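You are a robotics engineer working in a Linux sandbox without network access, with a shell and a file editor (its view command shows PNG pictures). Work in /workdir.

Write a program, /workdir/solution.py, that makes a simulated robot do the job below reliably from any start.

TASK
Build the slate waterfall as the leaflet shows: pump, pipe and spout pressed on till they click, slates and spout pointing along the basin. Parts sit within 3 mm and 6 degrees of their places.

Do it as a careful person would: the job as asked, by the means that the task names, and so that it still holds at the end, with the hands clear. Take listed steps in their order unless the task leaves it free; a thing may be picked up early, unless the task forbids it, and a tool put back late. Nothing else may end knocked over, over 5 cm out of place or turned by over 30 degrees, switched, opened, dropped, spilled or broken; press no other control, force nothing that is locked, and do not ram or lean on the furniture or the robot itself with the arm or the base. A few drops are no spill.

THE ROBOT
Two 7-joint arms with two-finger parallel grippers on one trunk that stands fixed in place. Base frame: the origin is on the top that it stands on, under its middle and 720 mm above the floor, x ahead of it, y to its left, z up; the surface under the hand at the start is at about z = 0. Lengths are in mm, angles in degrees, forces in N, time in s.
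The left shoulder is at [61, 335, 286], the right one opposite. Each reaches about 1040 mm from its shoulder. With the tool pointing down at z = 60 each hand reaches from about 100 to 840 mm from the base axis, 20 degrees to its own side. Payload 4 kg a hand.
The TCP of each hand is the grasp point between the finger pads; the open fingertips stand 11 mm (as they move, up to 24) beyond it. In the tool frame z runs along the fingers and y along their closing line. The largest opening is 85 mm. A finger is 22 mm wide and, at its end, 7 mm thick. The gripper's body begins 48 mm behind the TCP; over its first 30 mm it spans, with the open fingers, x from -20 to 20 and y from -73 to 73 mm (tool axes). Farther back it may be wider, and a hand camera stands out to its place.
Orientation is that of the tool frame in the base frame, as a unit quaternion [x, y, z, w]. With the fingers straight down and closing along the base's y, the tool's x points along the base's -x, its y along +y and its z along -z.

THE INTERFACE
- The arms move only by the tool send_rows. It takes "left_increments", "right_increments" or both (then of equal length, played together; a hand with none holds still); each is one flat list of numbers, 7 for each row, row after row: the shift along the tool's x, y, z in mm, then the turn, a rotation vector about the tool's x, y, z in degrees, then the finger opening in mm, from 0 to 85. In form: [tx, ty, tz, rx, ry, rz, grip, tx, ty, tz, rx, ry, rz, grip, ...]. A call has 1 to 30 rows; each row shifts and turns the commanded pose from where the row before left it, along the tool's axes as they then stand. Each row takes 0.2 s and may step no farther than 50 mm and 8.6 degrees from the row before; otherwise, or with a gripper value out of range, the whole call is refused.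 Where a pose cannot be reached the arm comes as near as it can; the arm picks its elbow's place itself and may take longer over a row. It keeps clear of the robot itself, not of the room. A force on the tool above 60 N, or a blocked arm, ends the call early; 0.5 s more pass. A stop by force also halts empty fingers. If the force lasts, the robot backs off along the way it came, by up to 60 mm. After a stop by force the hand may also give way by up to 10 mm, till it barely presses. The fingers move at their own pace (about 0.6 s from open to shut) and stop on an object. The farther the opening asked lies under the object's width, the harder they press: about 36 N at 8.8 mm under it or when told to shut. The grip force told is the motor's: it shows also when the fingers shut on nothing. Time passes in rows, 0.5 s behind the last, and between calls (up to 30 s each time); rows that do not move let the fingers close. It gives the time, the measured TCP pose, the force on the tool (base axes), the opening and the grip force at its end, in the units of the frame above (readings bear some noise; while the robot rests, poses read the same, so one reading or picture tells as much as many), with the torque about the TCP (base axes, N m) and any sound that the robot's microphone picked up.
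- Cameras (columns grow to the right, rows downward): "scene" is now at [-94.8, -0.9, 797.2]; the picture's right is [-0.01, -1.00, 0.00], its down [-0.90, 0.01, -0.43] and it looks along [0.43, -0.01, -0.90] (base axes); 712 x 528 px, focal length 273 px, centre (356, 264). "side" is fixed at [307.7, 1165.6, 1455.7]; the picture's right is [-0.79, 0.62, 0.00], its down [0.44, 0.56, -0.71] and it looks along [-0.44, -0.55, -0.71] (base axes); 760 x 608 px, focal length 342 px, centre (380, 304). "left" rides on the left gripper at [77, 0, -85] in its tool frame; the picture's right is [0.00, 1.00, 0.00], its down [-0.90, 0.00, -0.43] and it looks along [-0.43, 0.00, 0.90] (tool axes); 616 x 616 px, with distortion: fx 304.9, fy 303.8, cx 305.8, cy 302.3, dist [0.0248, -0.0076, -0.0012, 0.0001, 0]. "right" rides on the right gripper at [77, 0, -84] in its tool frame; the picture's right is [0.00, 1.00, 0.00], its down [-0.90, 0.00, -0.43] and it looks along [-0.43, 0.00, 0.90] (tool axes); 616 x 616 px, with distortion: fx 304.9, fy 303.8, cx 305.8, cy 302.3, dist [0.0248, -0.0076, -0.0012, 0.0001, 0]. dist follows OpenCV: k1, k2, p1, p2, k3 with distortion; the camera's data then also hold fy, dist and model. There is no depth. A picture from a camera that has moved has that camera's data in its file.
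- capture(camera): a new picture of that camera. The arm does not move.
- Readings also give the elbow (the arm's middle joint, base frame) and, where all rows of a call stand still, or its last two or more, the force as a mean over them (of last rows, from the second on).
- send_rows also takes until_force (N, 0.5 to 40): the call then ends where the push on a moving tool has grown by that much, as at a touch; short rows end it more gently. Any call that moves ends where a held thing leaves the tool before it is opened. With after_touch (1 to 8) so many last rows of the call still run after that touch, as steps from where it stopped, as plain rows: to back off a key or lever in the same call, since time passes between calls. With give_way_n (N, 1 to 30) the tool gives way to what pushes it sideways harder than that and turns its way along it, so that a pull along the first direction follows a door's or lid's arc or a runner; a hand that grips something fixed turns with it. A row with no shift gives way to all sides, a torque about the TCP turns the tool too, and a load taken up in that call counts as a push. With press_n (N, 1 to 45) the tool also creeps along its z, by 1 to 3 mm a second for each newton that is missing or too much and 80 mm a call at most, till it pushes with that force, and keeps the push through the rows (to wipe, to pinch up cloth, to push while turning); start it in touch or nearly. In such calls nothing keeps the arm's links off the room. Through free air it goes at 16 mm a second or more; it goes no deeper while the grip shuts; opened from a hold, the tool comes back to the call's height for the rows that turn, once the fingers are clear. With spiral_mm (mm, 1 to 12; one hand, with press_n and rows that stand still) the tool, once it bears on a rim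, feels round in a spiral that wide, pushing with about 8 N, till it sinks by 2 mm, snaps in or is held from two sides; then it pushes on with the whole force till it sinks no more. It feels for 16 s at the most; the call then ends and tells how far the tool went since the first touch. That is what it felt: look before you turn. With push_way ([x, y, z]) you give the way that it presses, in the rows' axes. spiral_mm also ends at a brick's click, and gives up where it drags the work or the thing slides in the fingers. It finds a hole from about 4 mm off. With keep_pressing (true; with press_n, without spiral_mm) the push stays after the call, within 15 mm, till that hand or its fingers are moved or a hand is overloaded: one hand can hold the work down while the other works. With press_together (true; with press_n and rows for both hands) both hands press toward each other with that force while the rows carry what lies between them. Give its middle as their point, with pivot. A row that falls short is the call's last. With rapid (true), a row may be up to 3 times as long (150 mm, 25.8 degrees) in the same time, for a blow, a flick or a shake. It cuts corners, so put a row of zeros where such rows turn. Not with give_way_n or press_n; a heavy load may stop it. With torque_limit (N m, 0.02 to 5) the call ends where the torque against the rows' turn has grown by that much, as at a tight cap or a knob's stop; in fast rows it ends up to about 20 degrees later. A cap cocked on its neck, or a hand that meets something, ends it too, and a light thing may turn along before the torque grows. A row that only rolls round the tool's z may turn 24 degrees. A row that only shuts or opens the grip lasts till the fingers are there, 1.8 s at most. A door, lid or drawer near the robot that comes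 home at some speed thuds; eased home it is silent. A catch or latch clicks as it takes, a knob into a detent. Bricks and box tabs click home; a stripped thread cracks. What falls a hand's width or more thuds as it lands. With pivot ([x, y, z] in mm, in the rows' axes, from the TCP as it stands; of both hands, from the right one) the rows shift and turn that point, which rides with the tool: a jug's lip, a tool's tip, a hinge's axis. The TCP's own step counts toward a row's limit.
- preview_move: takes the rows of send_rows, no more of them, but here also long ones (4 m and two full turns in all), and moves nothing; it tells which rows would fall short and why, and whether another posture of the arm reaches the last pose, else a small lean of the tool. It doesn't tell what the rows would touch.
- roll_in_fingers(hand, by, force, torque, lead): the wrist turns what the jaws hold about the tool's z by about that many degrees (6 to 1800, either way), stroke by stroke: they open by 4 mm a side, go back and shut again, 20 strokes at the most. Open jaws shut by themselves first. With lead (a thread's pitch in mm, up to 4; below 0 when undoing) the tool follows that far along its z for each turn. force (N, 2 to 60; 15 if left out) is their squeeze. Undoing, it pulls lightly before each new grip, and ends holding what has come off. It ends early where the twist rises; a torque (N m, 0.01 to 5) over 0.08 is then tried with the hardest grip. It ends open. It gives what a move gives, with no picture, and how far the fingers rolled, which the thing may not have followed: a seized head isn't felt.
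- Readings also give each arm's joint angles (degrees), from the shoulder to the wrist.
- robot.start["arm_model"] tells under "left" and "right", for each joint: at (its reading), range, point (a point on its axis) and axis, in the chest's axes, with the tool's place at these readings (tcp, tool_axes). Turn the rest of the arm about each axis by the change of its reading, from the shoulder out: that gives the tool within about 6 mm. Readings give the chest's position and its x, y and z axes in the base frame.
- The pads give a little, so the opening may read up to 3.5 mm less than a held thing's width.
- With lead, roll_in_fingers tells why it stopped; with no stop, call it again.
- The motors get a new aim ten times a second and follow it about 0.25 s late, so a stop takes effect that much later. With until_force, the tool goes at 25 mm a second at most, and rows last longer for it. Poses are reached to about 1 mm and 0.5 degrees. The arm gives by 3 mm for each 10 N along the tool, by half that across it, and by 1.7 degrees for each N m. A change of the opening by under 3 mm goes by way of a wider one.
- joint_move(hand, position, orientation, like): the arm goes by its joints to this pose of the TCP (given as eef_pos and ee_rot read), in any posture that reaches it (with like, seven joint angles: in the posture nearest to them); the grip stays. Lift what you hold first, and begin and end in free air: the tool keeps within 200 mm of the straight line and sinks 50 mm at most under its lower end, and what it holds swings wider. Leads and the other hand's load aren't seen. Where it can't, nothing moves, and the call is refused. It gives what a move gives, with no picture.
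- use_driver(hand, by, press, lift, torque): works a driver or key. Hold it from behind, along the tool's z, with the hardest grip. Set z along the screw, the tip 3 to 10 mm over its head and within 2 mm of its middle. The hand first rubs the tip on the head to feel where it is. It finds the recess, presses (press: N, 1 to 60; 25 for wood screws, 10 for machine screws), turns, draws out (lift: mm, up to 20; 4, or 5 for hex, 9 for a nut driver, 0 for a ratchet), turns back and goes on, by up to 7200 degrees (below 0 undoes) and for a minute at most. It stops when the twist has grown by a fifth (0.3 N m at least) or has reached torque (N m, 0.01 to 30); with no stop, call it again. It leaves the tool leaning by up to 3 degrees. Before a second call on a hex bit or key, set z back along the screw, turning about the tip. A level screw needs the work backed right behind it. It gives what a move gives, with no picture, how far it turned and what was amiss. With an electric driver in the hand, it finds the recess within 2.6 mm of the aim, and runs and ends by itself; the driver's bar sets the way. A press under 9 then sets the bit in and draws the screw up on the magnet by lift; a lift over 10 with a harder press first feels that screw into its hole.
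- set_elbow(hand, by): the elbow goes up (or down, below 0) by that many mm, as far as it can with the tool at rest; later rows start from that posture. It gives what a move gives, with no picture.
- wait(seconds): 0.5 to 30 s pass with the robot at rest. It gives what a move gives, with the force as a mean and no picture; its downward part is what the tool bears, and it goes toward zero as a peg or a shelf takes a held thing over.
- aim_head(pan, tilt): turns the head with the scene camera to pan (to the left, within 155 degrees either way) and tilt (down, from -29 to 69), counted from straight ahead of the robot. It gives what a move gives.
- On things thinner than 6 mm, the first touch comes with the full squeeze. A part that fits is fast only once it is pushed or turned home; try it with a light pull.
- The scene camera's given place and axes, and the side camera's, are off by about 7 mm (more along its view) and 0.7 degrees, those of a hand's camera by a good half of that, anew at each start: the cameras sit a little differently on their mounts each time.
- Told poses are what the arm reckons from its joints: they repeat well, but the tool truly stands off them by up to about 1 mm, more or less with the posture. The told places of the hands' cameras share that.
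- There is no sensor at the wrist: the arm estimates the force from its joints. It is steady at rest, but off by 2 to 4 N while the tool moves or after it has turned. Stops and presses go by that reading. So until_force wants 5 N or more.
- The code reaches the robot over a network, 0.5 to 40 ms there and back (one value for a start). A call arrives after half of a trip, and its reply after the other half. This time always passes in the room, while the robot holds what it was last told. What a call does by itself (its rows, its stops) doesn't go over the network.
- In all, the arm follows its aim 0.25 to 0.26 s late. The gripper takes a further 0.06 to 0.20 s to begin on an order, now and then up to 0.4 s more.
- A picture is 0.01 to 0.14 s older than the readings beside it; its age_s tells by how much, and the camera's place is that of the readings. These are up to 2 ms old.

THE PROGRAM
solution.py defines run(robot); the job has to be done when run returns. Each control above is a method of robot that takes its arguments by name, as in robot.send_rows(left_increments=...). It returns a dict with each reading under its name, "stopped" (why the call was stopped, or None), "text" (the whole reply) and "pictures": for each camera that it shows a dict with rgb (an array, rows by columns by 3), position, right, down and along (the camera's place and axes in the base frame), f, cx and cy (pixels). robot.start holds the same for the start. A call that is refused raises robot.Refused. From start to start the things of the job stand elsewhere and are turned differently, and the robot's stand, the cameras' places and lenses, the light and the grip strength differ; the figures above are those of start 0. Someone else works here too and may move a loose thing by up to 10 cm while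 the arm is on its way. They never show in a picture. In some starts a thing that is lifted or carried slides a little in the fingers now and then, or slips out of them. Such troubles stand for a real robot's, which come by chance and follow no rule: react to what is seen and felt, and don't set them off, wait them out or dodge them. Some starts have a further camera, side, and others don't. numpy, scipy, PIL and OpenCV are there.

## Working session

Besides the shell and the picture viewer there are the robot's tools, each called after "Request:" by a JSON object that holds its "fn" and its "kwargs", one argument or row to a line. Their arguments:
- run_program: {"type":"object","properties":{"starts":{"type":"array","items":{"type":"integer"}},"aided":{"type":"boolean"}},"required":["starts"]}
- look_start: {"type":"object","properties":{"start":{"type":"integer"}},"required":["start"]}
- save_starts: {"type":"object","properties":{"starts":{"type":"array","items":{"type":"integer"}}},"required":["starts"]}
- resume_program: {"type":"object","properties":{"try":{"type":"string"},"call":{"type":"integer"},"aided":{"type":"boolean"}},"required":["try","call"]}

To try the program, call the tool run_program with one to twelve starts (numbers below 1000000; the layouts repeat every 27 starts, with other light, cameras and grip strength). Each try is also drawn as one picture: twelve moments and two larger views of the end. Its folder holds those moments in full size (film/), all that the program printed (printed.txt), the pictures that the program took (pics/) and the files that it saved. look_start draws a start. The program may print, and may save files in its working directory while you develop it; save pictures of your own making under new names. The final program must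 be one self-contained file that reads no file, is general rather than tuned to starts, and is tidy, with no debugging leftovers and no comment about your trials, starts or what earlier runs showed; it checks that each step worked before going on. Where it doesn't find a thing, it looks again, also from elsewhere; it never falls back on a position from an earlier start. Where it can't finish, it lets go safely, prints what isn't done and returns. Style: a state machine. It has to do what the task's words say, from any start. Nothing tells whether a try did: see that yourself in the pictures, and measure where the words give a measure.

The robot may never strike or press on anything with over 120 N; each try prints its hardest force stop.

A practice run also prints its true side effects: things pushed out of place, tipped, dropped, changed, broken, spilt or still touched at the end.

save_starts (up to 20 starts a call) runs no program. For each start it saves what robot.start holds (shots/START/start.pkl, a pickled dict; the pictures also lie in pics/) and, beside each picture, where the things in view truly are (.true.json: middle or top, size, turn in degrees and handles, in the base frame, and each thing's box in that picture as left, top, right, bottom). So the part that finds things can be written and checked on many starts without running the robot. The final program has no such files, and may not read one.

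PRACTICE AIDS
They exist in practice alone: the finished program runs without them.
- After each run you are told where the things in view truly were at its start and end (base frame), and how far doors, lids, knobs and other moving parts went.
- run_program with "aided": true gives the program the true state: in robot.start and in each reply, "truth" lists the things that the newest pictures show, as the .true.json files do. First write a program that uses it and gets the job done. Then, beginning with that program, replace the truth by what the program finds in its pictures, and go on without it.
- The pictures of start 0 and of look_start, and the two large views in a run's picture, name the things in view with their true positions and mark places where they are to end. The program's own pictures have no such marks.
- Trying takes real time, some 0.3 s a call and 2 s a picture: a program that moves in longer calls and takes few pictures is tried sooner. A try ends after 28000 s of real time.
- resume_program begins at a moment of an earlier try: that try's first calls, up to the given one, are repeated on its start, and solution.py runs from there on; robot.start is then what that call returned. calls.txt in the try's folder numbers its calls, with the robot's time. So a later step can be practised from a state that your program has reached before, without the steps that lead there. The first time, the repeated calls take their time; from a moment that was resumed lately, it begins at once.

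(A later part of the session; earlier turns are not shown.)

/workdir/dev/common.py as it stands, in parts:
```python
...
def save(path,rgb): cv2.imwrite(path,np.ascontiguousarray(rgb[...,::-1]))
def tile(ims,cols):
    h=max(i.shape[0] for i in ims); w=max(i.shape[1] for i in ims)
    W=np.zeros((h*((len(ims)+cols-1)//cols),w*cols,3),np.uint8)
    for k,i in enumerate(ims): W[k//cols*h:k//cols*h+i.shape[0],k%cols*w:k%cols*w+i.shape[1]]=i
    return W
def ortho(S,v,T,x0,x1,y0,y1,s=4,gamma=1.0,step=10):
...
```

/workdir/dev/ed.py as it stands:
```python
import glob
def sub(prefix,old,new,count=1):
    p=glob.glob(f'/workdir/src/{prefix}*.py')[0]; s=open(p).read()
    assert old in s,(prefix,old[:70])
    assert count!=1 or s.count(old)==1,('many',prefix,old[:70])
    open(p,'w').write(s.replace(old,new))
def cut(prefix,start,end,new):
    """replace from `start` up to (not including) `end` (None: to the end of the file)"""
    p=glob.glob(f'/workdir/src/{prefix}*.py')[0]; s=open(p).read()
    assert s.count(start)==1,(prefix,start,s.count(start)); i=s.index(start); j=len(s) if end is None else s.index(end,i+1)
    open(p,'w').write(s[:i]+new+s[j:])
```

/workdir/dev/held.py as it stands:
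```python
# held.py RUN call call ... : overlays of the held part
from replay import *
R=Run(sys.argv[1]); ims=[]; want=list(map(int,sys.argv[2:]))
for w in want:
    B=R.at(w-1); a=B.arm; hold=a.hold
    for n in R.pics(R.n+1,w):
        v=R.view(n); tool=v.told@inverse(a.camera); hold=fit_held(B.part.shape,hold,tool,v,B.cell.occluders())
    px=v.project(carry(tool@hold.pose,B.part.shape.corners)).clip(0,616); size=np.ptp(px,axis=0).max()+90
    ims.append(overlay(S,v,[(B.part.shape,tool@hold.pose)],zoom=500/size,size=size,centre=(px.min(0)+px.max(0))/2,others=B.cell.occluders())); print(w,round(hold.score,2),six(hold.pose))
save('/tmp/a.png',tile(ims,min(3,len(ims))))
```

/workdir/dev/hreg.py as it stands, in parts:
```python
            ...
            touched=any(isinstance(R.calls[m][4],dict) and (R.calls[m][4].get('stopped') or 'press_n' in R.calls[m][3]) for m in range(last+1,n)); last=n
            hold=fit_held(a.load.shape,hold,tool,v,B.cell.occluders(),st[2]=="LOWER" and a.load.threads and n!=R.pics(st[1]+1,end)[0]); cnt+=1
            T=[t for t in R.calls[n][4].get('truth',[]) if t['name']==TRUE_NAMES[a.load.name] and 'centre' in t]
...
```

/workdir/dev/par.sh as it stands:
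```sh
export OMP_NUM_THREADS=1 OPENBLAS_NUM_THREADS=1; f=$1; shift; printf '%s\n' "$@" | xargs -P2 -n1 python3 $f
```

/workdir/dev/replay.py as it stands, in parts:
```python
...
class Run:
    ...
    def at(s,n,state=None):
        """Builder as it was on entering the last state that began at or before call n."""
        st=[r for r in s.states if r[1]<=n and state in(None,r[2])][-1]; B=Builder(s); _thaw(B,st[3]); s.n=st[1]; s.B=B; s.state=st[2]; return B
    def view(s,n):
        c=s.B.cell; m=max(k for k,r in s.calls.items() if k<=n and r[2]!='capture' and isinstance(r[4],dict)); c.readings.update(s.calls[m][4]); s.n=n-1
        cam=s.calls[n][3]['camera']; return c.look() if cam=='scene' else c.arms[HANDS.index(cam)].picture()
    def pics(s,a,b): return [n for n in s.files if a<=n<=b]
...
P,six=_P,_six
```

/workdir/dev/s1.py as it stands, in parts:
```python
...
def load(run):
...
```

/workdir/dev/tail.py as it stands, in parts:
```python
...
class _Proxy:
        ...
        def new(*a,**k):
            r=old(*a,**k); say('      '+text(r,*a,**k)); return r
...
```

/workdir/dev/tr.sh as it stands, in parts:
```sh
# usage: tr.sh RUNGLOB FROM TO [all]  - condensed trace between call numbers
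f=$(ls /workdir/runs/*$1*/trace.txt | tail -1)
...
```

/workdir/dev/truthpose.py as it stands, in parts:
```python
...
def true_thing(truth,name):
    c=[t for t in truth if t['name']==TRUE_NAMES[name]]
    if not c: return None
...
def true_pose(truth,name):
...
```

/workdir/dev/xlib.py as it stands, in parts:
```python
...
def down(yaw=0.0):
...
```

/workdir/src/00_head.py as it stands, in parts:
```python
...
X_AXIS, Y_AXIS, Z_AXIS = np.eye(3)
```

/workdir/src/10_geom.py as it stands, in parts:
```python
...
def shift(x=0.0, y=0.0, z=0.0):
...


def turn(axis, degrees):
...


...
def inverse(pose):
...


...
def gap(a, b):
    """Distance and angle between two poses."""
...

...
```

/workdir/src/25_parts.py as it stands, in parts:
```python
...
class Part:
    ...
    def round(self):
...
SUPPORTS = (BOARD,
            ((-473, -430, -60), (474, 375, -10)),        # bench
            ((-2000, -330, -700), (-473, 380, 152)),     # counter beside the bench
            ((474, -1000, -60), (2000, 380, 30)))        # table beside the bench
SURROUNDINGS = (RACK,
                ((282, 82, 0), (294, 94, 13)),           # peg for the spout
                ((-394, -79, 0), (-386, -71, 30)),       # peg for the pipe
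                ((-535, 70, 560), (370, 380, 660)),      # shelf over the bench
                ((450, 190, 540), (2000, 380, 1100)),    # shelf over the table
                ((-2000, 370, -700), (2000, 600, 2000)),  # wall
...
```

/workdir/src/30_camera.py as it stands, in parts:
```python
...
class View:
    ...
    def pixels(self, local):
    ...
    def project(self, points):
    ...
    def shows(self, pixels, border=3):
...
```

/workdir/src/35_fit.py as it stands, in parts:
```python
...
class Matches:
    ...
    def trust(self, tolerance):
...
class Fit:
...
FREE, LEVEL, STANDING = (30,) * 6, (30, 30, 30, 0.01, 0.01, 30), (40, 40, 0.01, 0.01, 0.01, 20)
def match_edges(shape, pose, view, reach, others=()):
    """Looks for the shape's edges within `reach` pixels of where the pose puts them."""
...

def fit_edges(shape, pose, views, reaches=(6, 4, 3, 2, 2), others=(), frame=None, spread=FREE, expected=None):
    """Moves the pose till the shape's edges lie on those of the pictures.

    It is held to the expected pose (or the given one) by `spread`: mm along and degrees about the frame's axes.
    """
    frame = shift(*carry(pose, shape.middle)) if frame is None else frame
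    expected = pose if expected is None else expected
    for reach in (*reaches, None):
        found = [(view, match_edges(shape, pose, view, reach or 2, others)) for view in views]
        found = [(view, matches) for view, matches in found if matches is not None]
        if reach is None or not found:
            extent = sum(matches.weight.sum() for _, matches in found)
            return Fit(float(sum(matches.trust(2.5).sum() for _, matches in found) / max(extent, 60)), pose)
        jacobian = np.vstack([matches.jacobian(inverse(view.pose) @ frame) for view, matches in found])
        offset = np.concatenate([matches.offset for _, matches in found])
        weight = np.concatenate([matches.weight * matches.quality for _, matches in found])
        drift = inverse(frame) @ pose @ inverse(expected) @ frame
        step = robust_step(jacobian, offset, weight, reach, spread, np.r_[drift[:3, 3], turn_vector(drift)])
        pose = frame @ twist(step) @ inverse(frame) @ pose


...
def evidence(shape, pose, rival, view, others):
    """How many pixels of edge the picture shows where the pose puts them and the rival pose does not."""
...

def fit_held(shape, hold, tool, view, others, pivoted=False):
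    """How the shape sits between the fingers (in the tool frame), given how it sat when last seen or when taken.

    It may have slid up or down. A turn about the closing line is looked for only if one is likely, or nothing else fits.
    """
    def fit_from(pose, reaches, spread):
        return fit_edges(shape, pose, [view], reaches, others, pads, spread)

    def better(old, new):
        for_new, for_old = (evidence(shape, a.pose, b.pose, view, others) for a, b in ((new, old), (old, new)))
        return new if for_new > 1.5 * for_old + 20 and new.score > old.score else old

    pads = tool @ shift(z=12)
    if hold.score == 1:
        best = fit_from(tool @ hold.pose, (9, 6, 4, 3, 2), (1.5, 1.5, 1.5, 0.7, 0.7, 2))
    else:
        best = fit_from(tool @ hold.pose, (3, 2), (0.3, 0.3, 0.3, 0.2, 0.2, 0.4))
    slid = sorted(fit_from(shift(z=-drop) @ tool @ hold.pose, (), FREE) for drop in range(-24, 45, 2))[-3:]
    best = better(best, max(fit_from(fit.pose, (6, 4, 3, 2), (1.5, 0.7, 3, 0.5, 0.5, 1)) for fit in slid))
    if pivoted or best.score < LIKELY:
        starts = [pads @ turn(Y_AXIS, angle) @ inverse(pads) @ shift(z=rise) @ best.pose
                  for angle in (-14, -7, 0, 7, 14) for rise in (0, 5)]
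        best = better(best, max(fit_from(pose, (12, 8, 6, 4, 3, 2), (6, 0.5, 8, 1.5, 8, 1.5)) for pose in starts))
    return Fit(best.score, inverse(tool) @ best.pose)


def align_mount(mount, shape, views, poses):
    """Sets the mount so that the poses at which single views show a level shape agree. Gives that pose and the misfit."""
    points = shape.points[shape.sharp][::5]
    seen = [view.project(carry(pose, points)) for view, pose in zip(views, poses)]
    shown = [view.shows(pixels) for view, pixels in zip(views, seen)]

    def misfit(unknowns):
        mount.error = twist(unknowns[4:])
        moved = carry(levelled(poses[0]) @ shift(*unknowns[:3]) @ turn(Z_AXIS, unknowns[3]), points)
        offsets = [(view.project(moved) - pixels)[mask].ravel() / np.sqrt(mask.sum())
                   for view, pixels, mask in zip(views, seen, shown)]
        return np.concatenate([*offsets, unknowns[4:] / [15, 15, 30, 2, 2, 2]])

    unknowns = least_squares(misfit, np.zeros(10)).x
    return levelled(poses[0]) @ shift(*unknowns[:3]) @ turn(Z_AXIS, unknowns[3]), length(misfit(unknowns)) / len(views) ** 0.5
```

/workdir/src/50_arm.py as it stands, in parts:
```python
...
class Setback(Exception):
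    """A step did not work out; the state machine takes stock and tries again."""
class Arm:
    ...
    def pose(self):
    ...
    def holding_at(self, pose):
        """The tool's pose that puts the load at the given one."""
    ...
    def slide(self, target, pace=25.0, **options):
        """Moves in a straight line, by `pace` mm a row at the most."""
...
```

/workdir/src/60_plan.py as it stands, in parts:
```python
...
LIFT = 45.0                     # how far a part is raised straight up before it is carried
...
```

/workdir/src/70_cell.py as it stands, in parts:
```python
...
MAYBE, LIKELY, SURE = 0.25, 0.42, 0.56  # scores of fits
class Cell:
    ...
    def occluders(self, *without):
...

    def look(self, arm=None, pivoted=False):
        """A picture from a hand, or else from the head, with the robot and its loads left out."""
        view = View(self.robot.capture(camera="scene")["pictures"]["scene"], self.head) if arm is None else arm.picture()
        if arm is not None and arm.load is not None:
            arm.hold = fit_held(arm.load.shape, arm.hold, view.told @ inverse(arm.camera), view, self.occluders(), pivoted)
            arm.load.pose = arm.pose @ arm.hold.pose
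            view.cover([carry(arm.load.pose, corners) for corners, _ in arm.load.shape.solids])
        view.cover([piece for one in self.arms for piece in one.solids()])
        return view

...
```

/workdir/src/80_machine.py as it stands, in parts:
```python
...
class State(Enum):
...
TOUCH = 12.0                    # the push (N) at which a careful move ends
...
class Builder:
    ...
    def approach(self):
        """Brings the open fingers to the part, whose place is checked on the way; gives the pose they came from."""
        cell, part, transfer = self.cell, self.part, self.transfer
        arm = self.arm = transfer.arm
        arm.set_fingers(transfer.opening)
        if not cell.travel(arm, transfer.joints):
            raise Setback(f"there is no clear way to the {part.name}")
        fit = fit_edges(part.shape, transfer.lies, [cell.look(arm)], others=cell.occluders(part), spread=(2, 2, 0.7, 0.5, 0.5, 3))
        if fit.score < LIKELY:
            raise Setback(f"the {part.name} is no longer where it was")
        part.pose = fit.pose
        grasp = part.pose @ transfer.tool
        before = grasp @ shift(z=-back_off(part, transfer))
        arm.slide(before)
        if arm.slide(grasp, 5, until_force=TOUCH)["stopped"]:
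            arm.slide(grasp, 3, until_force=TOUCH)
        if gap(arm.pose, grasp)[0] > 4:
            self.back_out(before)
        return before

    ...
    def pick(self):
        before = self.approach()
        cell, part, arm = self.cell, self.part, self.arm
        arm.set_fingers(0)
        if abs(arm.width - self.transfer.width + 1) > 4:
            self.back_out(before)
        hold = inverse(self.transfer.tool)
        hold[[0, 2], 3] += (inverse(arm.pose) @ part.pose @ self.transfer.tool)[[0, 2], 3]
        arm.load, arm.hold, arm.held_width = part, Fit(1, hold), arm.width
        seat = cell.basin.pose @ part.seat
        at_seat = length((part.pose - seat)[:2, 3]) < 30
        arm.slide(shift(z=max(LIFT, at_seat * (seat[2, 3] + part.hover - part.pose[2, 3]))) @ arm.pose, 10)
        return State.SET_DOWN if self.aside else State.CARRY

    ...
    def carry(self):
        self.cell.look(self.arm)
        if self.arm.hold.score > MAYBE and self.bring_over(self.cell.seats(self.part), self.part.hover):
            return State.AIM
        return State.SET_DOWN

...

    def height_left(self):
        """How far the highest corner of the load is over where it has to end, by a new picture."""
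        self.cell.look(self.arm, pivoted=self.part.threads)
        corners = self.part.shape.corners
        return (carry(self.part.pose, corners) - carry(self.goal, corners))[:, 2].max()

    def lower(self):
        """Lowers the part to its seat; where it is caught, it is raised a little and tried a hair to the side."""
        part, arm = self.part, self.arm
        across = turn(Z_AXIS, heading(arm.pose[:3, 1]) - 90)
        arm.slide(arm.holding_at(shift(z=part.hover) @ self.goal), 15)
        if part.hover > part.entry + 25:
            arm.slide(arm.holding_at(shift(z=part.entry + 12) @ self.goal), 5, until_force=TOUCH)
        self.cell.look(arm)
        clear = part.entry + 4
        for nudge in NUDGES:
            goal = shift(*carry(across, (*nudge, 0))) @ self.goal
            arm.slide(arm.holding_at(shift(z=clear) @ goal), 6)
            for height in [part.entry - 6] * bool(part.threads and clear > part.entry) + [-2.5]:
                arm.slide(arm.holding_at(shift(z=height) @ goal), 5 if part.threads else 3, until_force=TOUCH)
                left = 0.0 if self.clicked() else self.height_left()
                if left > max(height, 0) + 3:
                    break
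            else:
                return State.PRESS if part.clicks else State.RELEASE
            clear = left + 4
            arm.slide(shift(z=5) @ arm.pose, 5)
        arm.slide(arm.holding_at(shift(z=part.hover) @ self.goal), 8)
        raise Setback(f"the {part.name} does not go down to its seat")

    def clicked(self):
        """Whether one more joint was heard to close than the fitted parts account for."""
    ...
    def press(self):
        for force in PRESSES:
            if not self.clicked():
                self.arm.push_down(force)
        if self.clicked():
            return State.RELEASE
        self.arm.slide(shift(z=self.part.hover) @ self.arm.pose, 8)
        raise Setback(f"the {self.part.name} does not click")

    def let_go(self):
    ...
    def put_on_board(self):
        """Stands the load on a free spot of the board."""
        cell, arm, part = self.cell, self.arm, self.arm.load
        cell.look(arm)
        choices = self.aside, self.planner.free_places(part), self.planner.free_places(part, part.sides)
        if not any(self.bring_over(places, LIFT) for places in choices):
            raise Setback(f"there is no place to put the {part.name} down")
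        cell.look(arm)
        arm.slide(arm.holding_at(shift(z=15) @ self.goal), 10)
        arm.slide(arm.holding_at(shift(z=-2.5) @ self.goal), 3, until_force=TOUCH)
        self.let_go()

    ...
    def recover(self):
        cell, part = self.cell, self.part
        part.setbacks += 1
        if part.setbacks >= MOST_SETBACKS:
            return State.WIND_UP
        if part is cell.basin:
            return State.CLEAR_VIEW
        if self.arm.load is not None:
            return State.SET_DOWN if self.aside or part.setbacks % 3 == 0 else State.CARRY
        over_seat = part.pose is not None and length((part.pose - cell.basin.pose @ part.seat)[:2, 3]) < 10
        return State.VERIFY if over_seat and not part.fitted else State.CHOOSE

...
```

```bash
cd /workdir/dev; cat > e1.py <<'E'
from ed import *
cut('35','def fit_held(','def align_mount','''def likely_drops(shape, pose, view, others, drops):
    """The two drops below the pose at which the picture shows the shape's edges best."""
    found = [match_edges(shape, shift(z=-drop) @ pose, view, 4, others) for drop in drops]
    merit = np.array([-np.inf if matches is None else np.sum(matches.trust(5) - 0.3 * matches.weight) for matches in found])
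    peaks = merit == ndimage.maximum_filter(merit, 3)
    return drops[peaks][np.argsort(-merit[peaks])[:2]]


def fit_held(part, hold, tool, view, others, touched):
    """How the part sits between the fingers (in the tool frame), given how it sat when last seen or when taken.

    At any time it may slide down. If it touched something it may have slid up, and a part threaded on the pipe may have tipped.
    """
    def fit_from(pose, reaches, spread):
        return fit_edges(shape, pose, [view], reaches, others, pads, spread)

    def better(old, new):
        for_new, for_old = (evidence(shape, a.pose, b.pose, view, others) for a, b in ((new, old), (old, new)))
        return new if for_new > 1.5 * for_old + 20 and new.score > old.score else old

    shape, pads, before = part.shape, tool @ shift(z=12), tool @ hold.pose
    if hold.score == 1:
        best = fit_from(before, (9, 6, 4, 3, 2), (1.5, 1.5, 1.5, 0.7, 0.7, 2))
    else:
        best = fit_from(before, (3, 2), (0.3, 0.3, 0.3, 0.2, 0.2, 0.4))
    drops = likely_drops(shape, before, view, others, np.arange(-24 if touched else 0, 45, 2))
    best = better(best, max(fit_from(shift(z=-drop) @ before, (8, 5, 3, 2), (3, 0.7, 4, 0.6, 0.8, 1.5)) for drop in drops))
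    if (touched and part.threads) or best.score < LIKELY:
        starts = [pads @ turn(Y_AXIS, angle) @ inverse(pads) @ shift(z=rise) @ best.pose
                  for angle in (-14, -7, 0, 7, 14) for rise in (0, 5)]
        best = better(best, max(fit_from(pose, (12, 8, 6, 4, 3, 2), (6, 0.5, 8, 1.5, 8, 1.5)) for pose in starts))
    return Fit(best.score, inverse(tool) @ best.pose)


''')
sub('35',', spread=FREE, expected=None):',', spread=FREE):')
sub('35','It is held to the expected pose (or the given one) by','It is held to the given pose by')
sub('35','    expected = pose if expected is None else expected\n','    expected = pose\n')
sub('70','arm=None, pivoted=False','arm=None, touched=False')
sub('70','fit_held(arm.load.shape, arm.hold, view.told @ inverse(arm.camera), view, self.occluders(), pivoted)','fit_held(arm.load, arm.hold, view.told @ inverse(arm.camera), view, self.occluders(), touched)')
sub('80','pivoted=self.part.threads','touched=True')
E
python3 e1.py; sed -i 's/fit_held(a.load.shape/fit_held(a.load/; s/ and a.load.threads and n/ and n/' hreg.py; sed -i 's/fit_held(B.part.shape,hold,tool,v,B.cell.occluders())/fit_held(B.part,hold,tool,v,B.cell.occluders(),R.state=="LOWER")/' held.py;  time bash par.sh hreg.py 012_start69 012_start65 012_start62 012_start63 012_start76 011_start68 | grep -vE "mv \[(-?0.[01].){6} err .(-?[0-2]\.[0-9].){4}"
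```

```text
012_start65 43 31s rms [ 0.58  1.67 13.19  6.94] pum0.67 pip0.14 blo0.75 gra0.76
  65 CARRY pipe #189  0.83 mv [-4.9,-0.0,27.6,-0.1,-0.0,-0.1] err [-0.4,-0.2,-2.5,0.1]
  65 AIM pipe #192  0.19 mv [0.0,-0.0,0.0,0.0,-0.0,0.0] err [1.3,3.4,-3.0,4.9]
  65 AIM pipe #194  0.50 mv [4.4,-0.1,-2.3,-0.1,-5.7,-0.0] err [-0.3,0.6,0.6,0.6]
  65 LOWER pipe #202 T 0.40 mv [2.2,-0.0,-14.2,-0.0,0.0,-0.0] err [0.1,1.1,-10.1,4.5]
  65 LOWER pipe #206  0.26 mv [0.0,0.0,0.0,0.0,-0.0,0.0] err [0.8,1.4,-10.3,5.6]
  65 CARRY pipe #210 T 0.32 mv [-0.0,-0.0,-0.0,-0.0,0.0,-0.0] err [0.2,-0.7,-30.3,15.5]
  65 AIM pipe #212  0.28 mv [-0.0,-0.0,-0.0,-0.0,0.0,-0.0] err [0.8,1.0,-29.8,15.4]
  65 AIM pipe #214  0.31 mv [0.0,-0.0,0.0,0.0,-0.0,0.0] err [-0.2,1.1,-29.9,15.4]
012_start69 70 49s rms [0.61 1.01 0.71 0.91] pip0.55 pum0.63 blo0.62 gra0.62 sla0.68 spo0.55
  69 SET_DOWN spout #453  0.55 mv [-0.7,0.2,-0.5,-0.0,-0.1,-0.1] err [3.6,-0.9,1.2,0.6]
  69 SET_DOWN spout #456  0.64 mv [-0.0,0.0,-0.0,-0.0,-0.0,-0.0] err [0.2,3.7,2.0,0.7]
012_start62 65 51s rms [0.65 1.37 1.26 0.58] pip0.40 pum0.46 blo0.50 gra0.63 sla0.62 spo0.69 fer0.62
  62 SET_DOWN pipe #64  0.76 mv [4.9,-0.2,23.8,0.2,0.1,-0.2] err [-0.5,0.9,-2.0,0.5]
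  62 SET_DOWN pump #107  0.67 mv [1.2,0.0,2.5,-0.0,-0.0,0.4] err [1.1,0.3,0.9,1.3]
  62 AIM pump #130  0.82 mv [-1.6,0.0,6.1,0.0,-0.0,0.0] err [0.3,0.5,-2.2,0.8]
  62 AIM pump #132  0.85 mv [-0.0,0.0,0.0,-0.0,-0.0,0.0] err [0.7,0.6,-3.0,0.8]
012_start63 70 50s rms [ 1.07  0.85  0.95 14.64] pip0.56 pum0.54 blo0.47 gra0.71 sla0.54 spo0.76 fer0.76
  63 SET_DOWN pipe #74  0.62 mv [-0.3,0.7,-0.3,0.0,-0.0,-0.0] err [3.3,1.0,-0.7,0.4]
  63 SET_DOWN pipe #76  0.71 mv [-0.0,0.0,-0.0,-0.0,-0.0,0.0] err [3.6,-0.5,0.2,0.2]
  63 SET_DOWN filter block #151  0.47 mv [0.3,0.5,0.6,-0.0,-0.0,0.2] err [2.4,0.5,0.6,87.9]
  63 SET_DOWN filter block #154  0.55 mv [-0.0,0.0,0.0,-0.0,-0.0,0.0] err [0.9,-1.9,0.4,85.1]
  63 AIM grate #279  0.73 mv [-1.4,-0.0,3.6,0.1,0.1,0.2] err [-0.5,0.7,-1.1,0.6]
  63 AIM medium slate #372  0.80 mv [-0.2,0.1,2.7,-0.0,0.0,0.9] err [0.1,1.1,-1.0,0.1]
  63 AIM first fern #489  0.84 mv [0.3,-0.0,3.1,0.0,0.0,-0.0] err [0.3,-0.8,-0.9,0.8]
012_start76 63 47s rms [1.08 0.67 0.59 0.2 ] pum0.69 blo0.69 pip0.40 gra0.77 sla0.71 spo0.62 fer0.72
011_start68 65 47s rms [0.51 1.02 0.55 0.67] pum0.76 blo0.70 pip0.63 gra0.73 sla0.73 spo0.42 fer0.73
  68 AIM medium slate #267  0.84 mv [-0.0,0.0,6.3,-0.0,-0.2,1.2] err [0.0,-0.4,0.0,0.3]
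  68 SET_DOWN spout #361  0.42 mv [-0.1,0.1,-0.1,-0.0,-0.0,0.0] err [-2.6,-4.3,-0.5,0.9]
  68 SET_DOWN spout #364  0.47 mv [0.0,0.0,0.0,-0.0,-0.0,0.0] err [-0.4,-4.7,-1.1,4.7]
  68 AIM second fern #456  0.89 mv [-0.1,0.0,5.1,-0.0,0.1,-0.0] err [-0.5,0.0,-0.9,0.1]
real	2m27.390s
user	4m29.460s
sys	0m6.919s
```

```bash
cd /workdir/dev; cat > e1.py <<'E'
from ed import *
sub('80','''        arm.slide(shift(z=max(LIFT, at_seat * (seat[2, 3] + part.hover - part.pose[2, 3]))) @ arm.pose, 10)
''','''        lay = part.pose
        arm.slide(shift(z=max(LIFT, at_seat * (seat[2, 3] + part.hover - lay[2, 3]))) @ arm.pose, 10)
        cell.look(arm)
        if arm.hold.score < MAYBE or gap(arm.hold.pose, hold)[0] > 10:
            arm.slide(arm.holding_at(shift(z=-2) @ lay), 4, until_force=TOUCH)
            self.let_go()
            raise Setback(f"the {part.name} did not sit well in the fingers")
''')
sub('80','''        self.cell.look(self.arm)
        if self.arm.hold.score > MAYBE and''','''        if self.arm.hold.score > MAYBE and''')
sub('80','''        cell.look(arm)
        choices = self.aside''','''        choices = self.aside''')
sub('80','''        if self.arm.load is not None:
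            return State.SET_DOWN if self.aside or part.setbacks % 3 == 0 else State.CARRY
''','''        if self.arm.load is not None:
            cell.look(self.arm, touched=True)
            return State.SET_DOWN if self.aside or part.setbacks % 2 == 0 else State.CARRY
''')
sub('80','''        self.cell.look(arm)
        clear = part.entry + 4
''','''        self.check_hold()
        clear = part.entry + 4
''')
sub('80','''        self.cell.look(self.arm, touched=True)
        corners''','''        self.check_hold(touched=True)
        corners''')
sub('80','''    def height_left(self):''','''    def check_hold(self, touched=False):
        self.cell.look(self.arm, touched)
        if self.arm.hold.score < MAYBE:
            self.withdraw("does not show in the fingers")

    def withdraw(self, reason):
        """Raises the load clear of its guide, and gives this attempt up."""
        self.arm.slide(shift(z=max(0, self.goal[2, 3] + self.part.hover - self.part.pose[2, 3])) @ self.arm.pose, 8)
        raise Setback(f"the {self.part.name} {reason}")

    def height_left(self):''')
sub('80','''        arm.slide(arm.holding_at(shift(z=part.hover) @ self.goal), 8)
        raise Setback(f"the {part.name} does not go down to its seat")
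''','''        return self.withdraw("does not go down to its seat")
''')
sub('80','''        if self.clicked():
            return State.RELEASE
        self.arm.slide(shift(z=self.part.hover) @ self.arm.pose, 8)
        raise Setback(f"the {self.part.name} does not click")
''','''        return State.RELEASE if self.clicked() else self.withdraw("does not click")
''')
E
python3 e1.py; bash tr.sh 012_start78 60 150 | tail -40
```

```text
RECOVER filter block #97 t=238
CHOOSE filter block #97 t=238
LOCATE filter block #97 t=238
  sighting filter block 0.80 [188.8,442.5,21.2] yaw -79.8 tilt 20.7
PLAN filter block #102 t=247
!! PLAN: the filter block can't be taken where it lies
RECOVER filter block #102 t=247
CHOOSE filter block #102 t=247
LOCATE filter block #102 t=247
  sighting filter block 0.81 [188.6,442.6,20.9] yaw -80.0 tilt 20.8
PLAN filter block #107 t=256
!! PLAN: the filter block can't be taken where it lies
RECOVER filter block #107 t=256
CHOOSE filter block #107 t=256
LOCATE filter block #107 t=256
  sighting filter block 0.81 [188.4,442.6,20.7] yaw -79.8 tilt 20.8
PLAN filter block #112 t=264
!! PLAN: the filter block can't be taken where it lies
RECOVER filter block #112 t=264
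CHOOSE filter block #112 t=264
LOCATE filter block #112 t=264
  sighting filter block 0.81 [188.5,442.5,20.8] yaw -79.9 tilt 20.8
PLAN filter block #117 t=273
!! PLAN: the filter block can't be taken where it lies
RECOVER filter block #117 t=273
CHOOSE filter block #117 t=273
LOCATE filter block #117 t=273
  sighting filter block 0.81 [188.6,442.7,20.8] yaw -80.0 tilt 20.8
PLAN filter block #122 t=281
!! PLAN: the filter block can't be taken where it lies
RECOVER filter block #122 t=281
CHOOSE filter block #122 t=281
LOCATE filter block #122 t=281
  sighting filter block 0.81 [188.6,442.6,20.9] yaw -80.0 tilt 20.7
PLAN filter block #127 t=289
!! PLAN: the filter block can't be taken where it lies
RECOVER filter block #127 t=289
CHOOSE filter block #127 t=289
!! stopped by harness
!! t=289 pics=42
```

```bash
cd /workdir/dev; cat > d2.py <<'E'
from replay import *
ims=[]
for run,st,ns in (('012_start78',97,(97,102)),('012_start62',50,(40,52))):
    R=Run(run); B=R.at(st); c=B.cell; print(R.state,P(c.board))
    for n in R.pics(*ns)[-2:]:
        v=R.view(n); im=(255*(v.rgb/255)**.7).astype(np.uint8)
        for lo,hi in SUPPORTS[:3]+SURROUNDINGS[2:3]:
            lo=np.maximum(lo,(-700,-999,-10)); C=np.array(list(itertools.product(*zip(lo,hi))),float)
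            for a,b in itertools.combinations(C,2):
                if (a!=b).sum()==1:
                    L=carry(inverse(v.pose)@c.board,np.linspace(a,b,120))
                    for p in v.pixels(L[L[:,2]>30]): cv2.circle(im,tuple(p.round().astype(int)),1,(255,0,0),-1)
        ims.append(im)
save('/tmp/a.png',tile(ims,2))
E
python3 d2.py
```

```text
LOCATE [346.6, 25.3, 9.9] yaw -90.1 tilt 0.0
LOCATE [346.8, 25.2, 9.7] yaw -90.0 tilt 0.0
```

View /tmp/a.png

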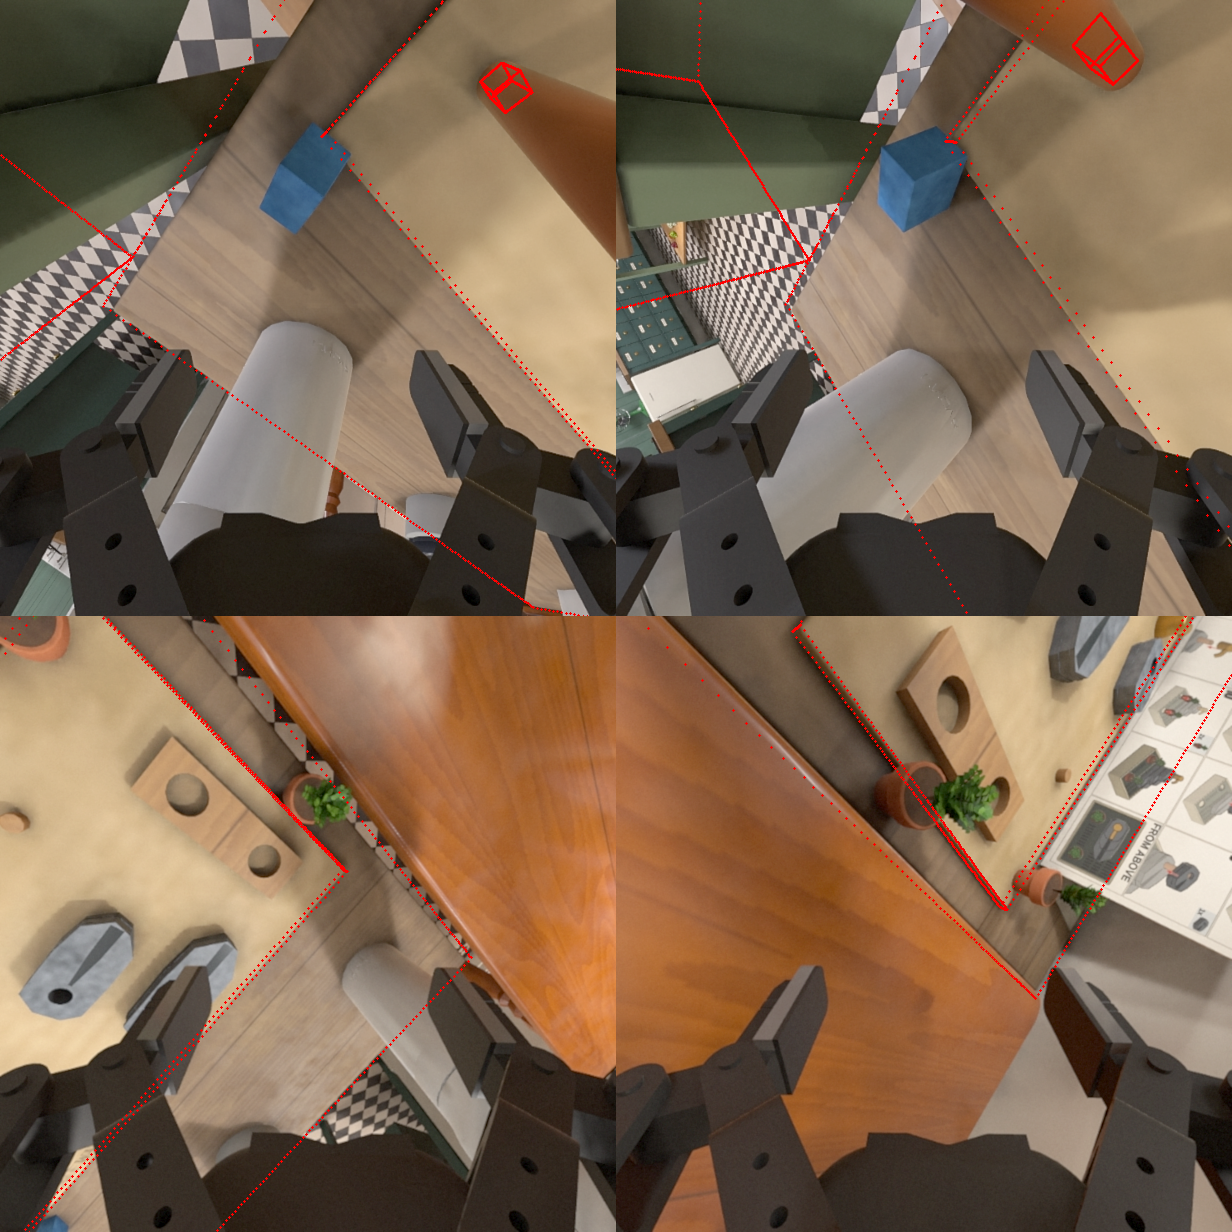

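```bash
cd /workdir/dev; cat > d2.py <<'E'
from replay import *
ims=[]
for run in ('012_start78','012_start62'):
    R=Run(run); B=R.at(100); c=B.cell; cand=[]
    for n in R.pics(8,130):
        v=R.view(n); pts=carry(c.board,[(-473,y,152) for y in range(-330,100,20)]); loc=carry(inverse(v.pose),pts)
        cand.append((((v.shows(v.project(pts)))&(loc[:,2]>30)).sum(),n))
    for _,n in sorted(cand)[-3:]:
        v=R.view(n); im=(255*(v.rgb/255)**.7).astype(np.uint8); print(run,n,v.eye)
        for lo,hi in SUPPORTS[:3]:
            lo=np.maximum(lo,(-700,-999,-10)); C=np.array(list(itertools.product(*zip(lo,hi))),float)
            for a,b in itertools.combinations(C,2):
                if (a!=b).sum()==1:
                    L=carry(inverse(v.pose)@c.board,np.linspace(a,b,60))
                    for p in v.pixels(L[L[:,2]>30]): cv2.circle(im,tuple(p.round().astype(int)),1,(255,0,0),-1)
        ims.append(im)
save('/tmp/a.png',tile(ims,3))
E
python3 d2.py
```

```text
012_start78 31 [367.19 -30.18 341.52]
012_start78 20 [365.58 -27.36 345.33]
012_start78 26 [335.91 415.97 389.11]
012_start62 30 [365.27 -20.79 327.94]
012_start62 39 [ 350.24 -115.57  264.65]
012_start62 25 [335.87 422.19 370.03]
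```

View /tmp/a.png

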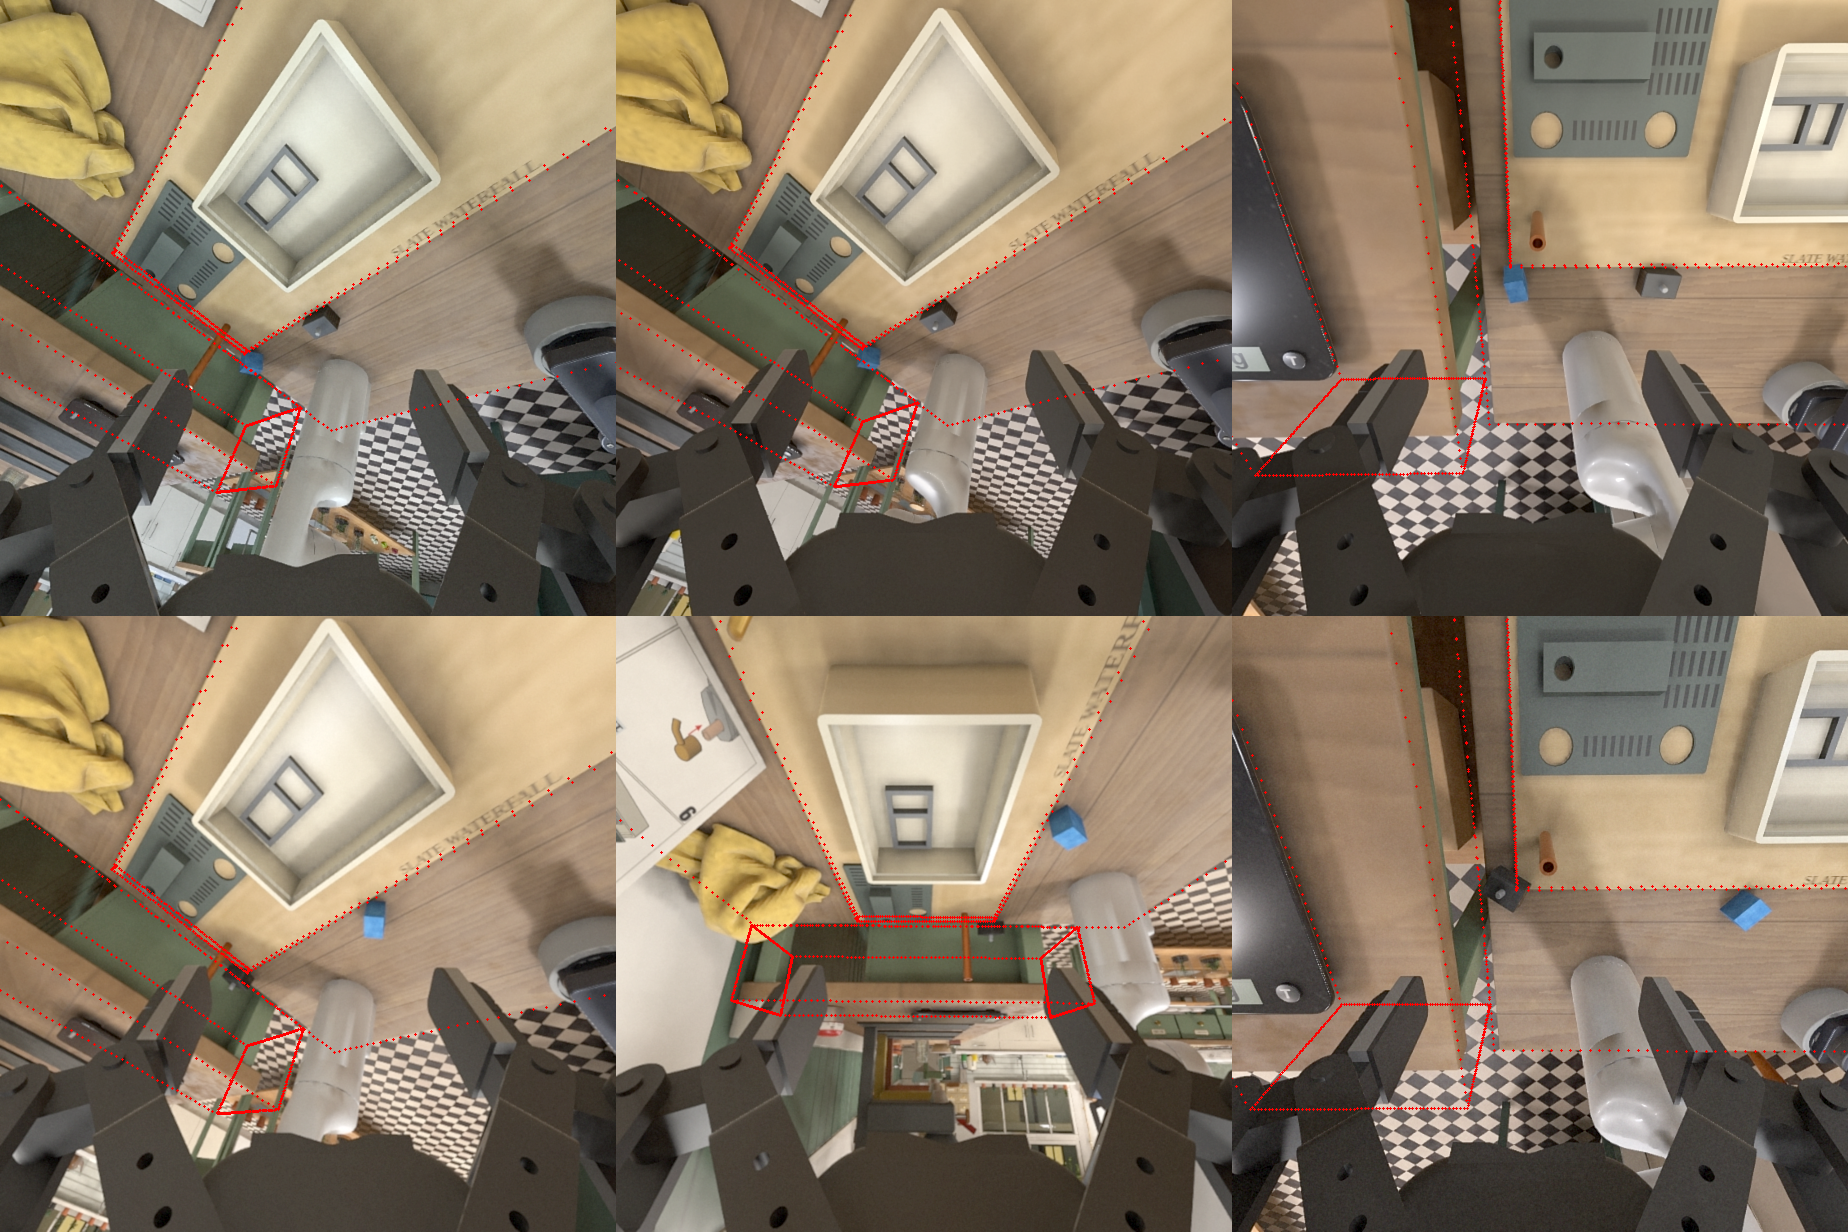

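```bash
cd /workdir/dev; cat > d2.py <<'E'
from replay import *
ims=[]
for run,n,mode in (('012_start78',26,0),('012_start62',25,0),('012_start62',39,1),('012_start62',30,1)):
    R=Run(run); B=R.at(100); c=B.cell; v=R.view(n)
    if mode==0: ims.append(ortho(S,v,c.board@shift(z=150)@turn(Z_AXIS,90),-340,60,440,580,s=3,gamma=.7,step=20))
    else: ims.append(ortho(S,v,c.board@shift(-481)@turn(Z_AXIS,90)@turn(X_AXIS,90),-340,60,60,180,s=3,gamma=.7,step=20))
save('/tmp/a.png',np.vstack(ims))
E
python3 d2.py
```

```text
(no output)
```

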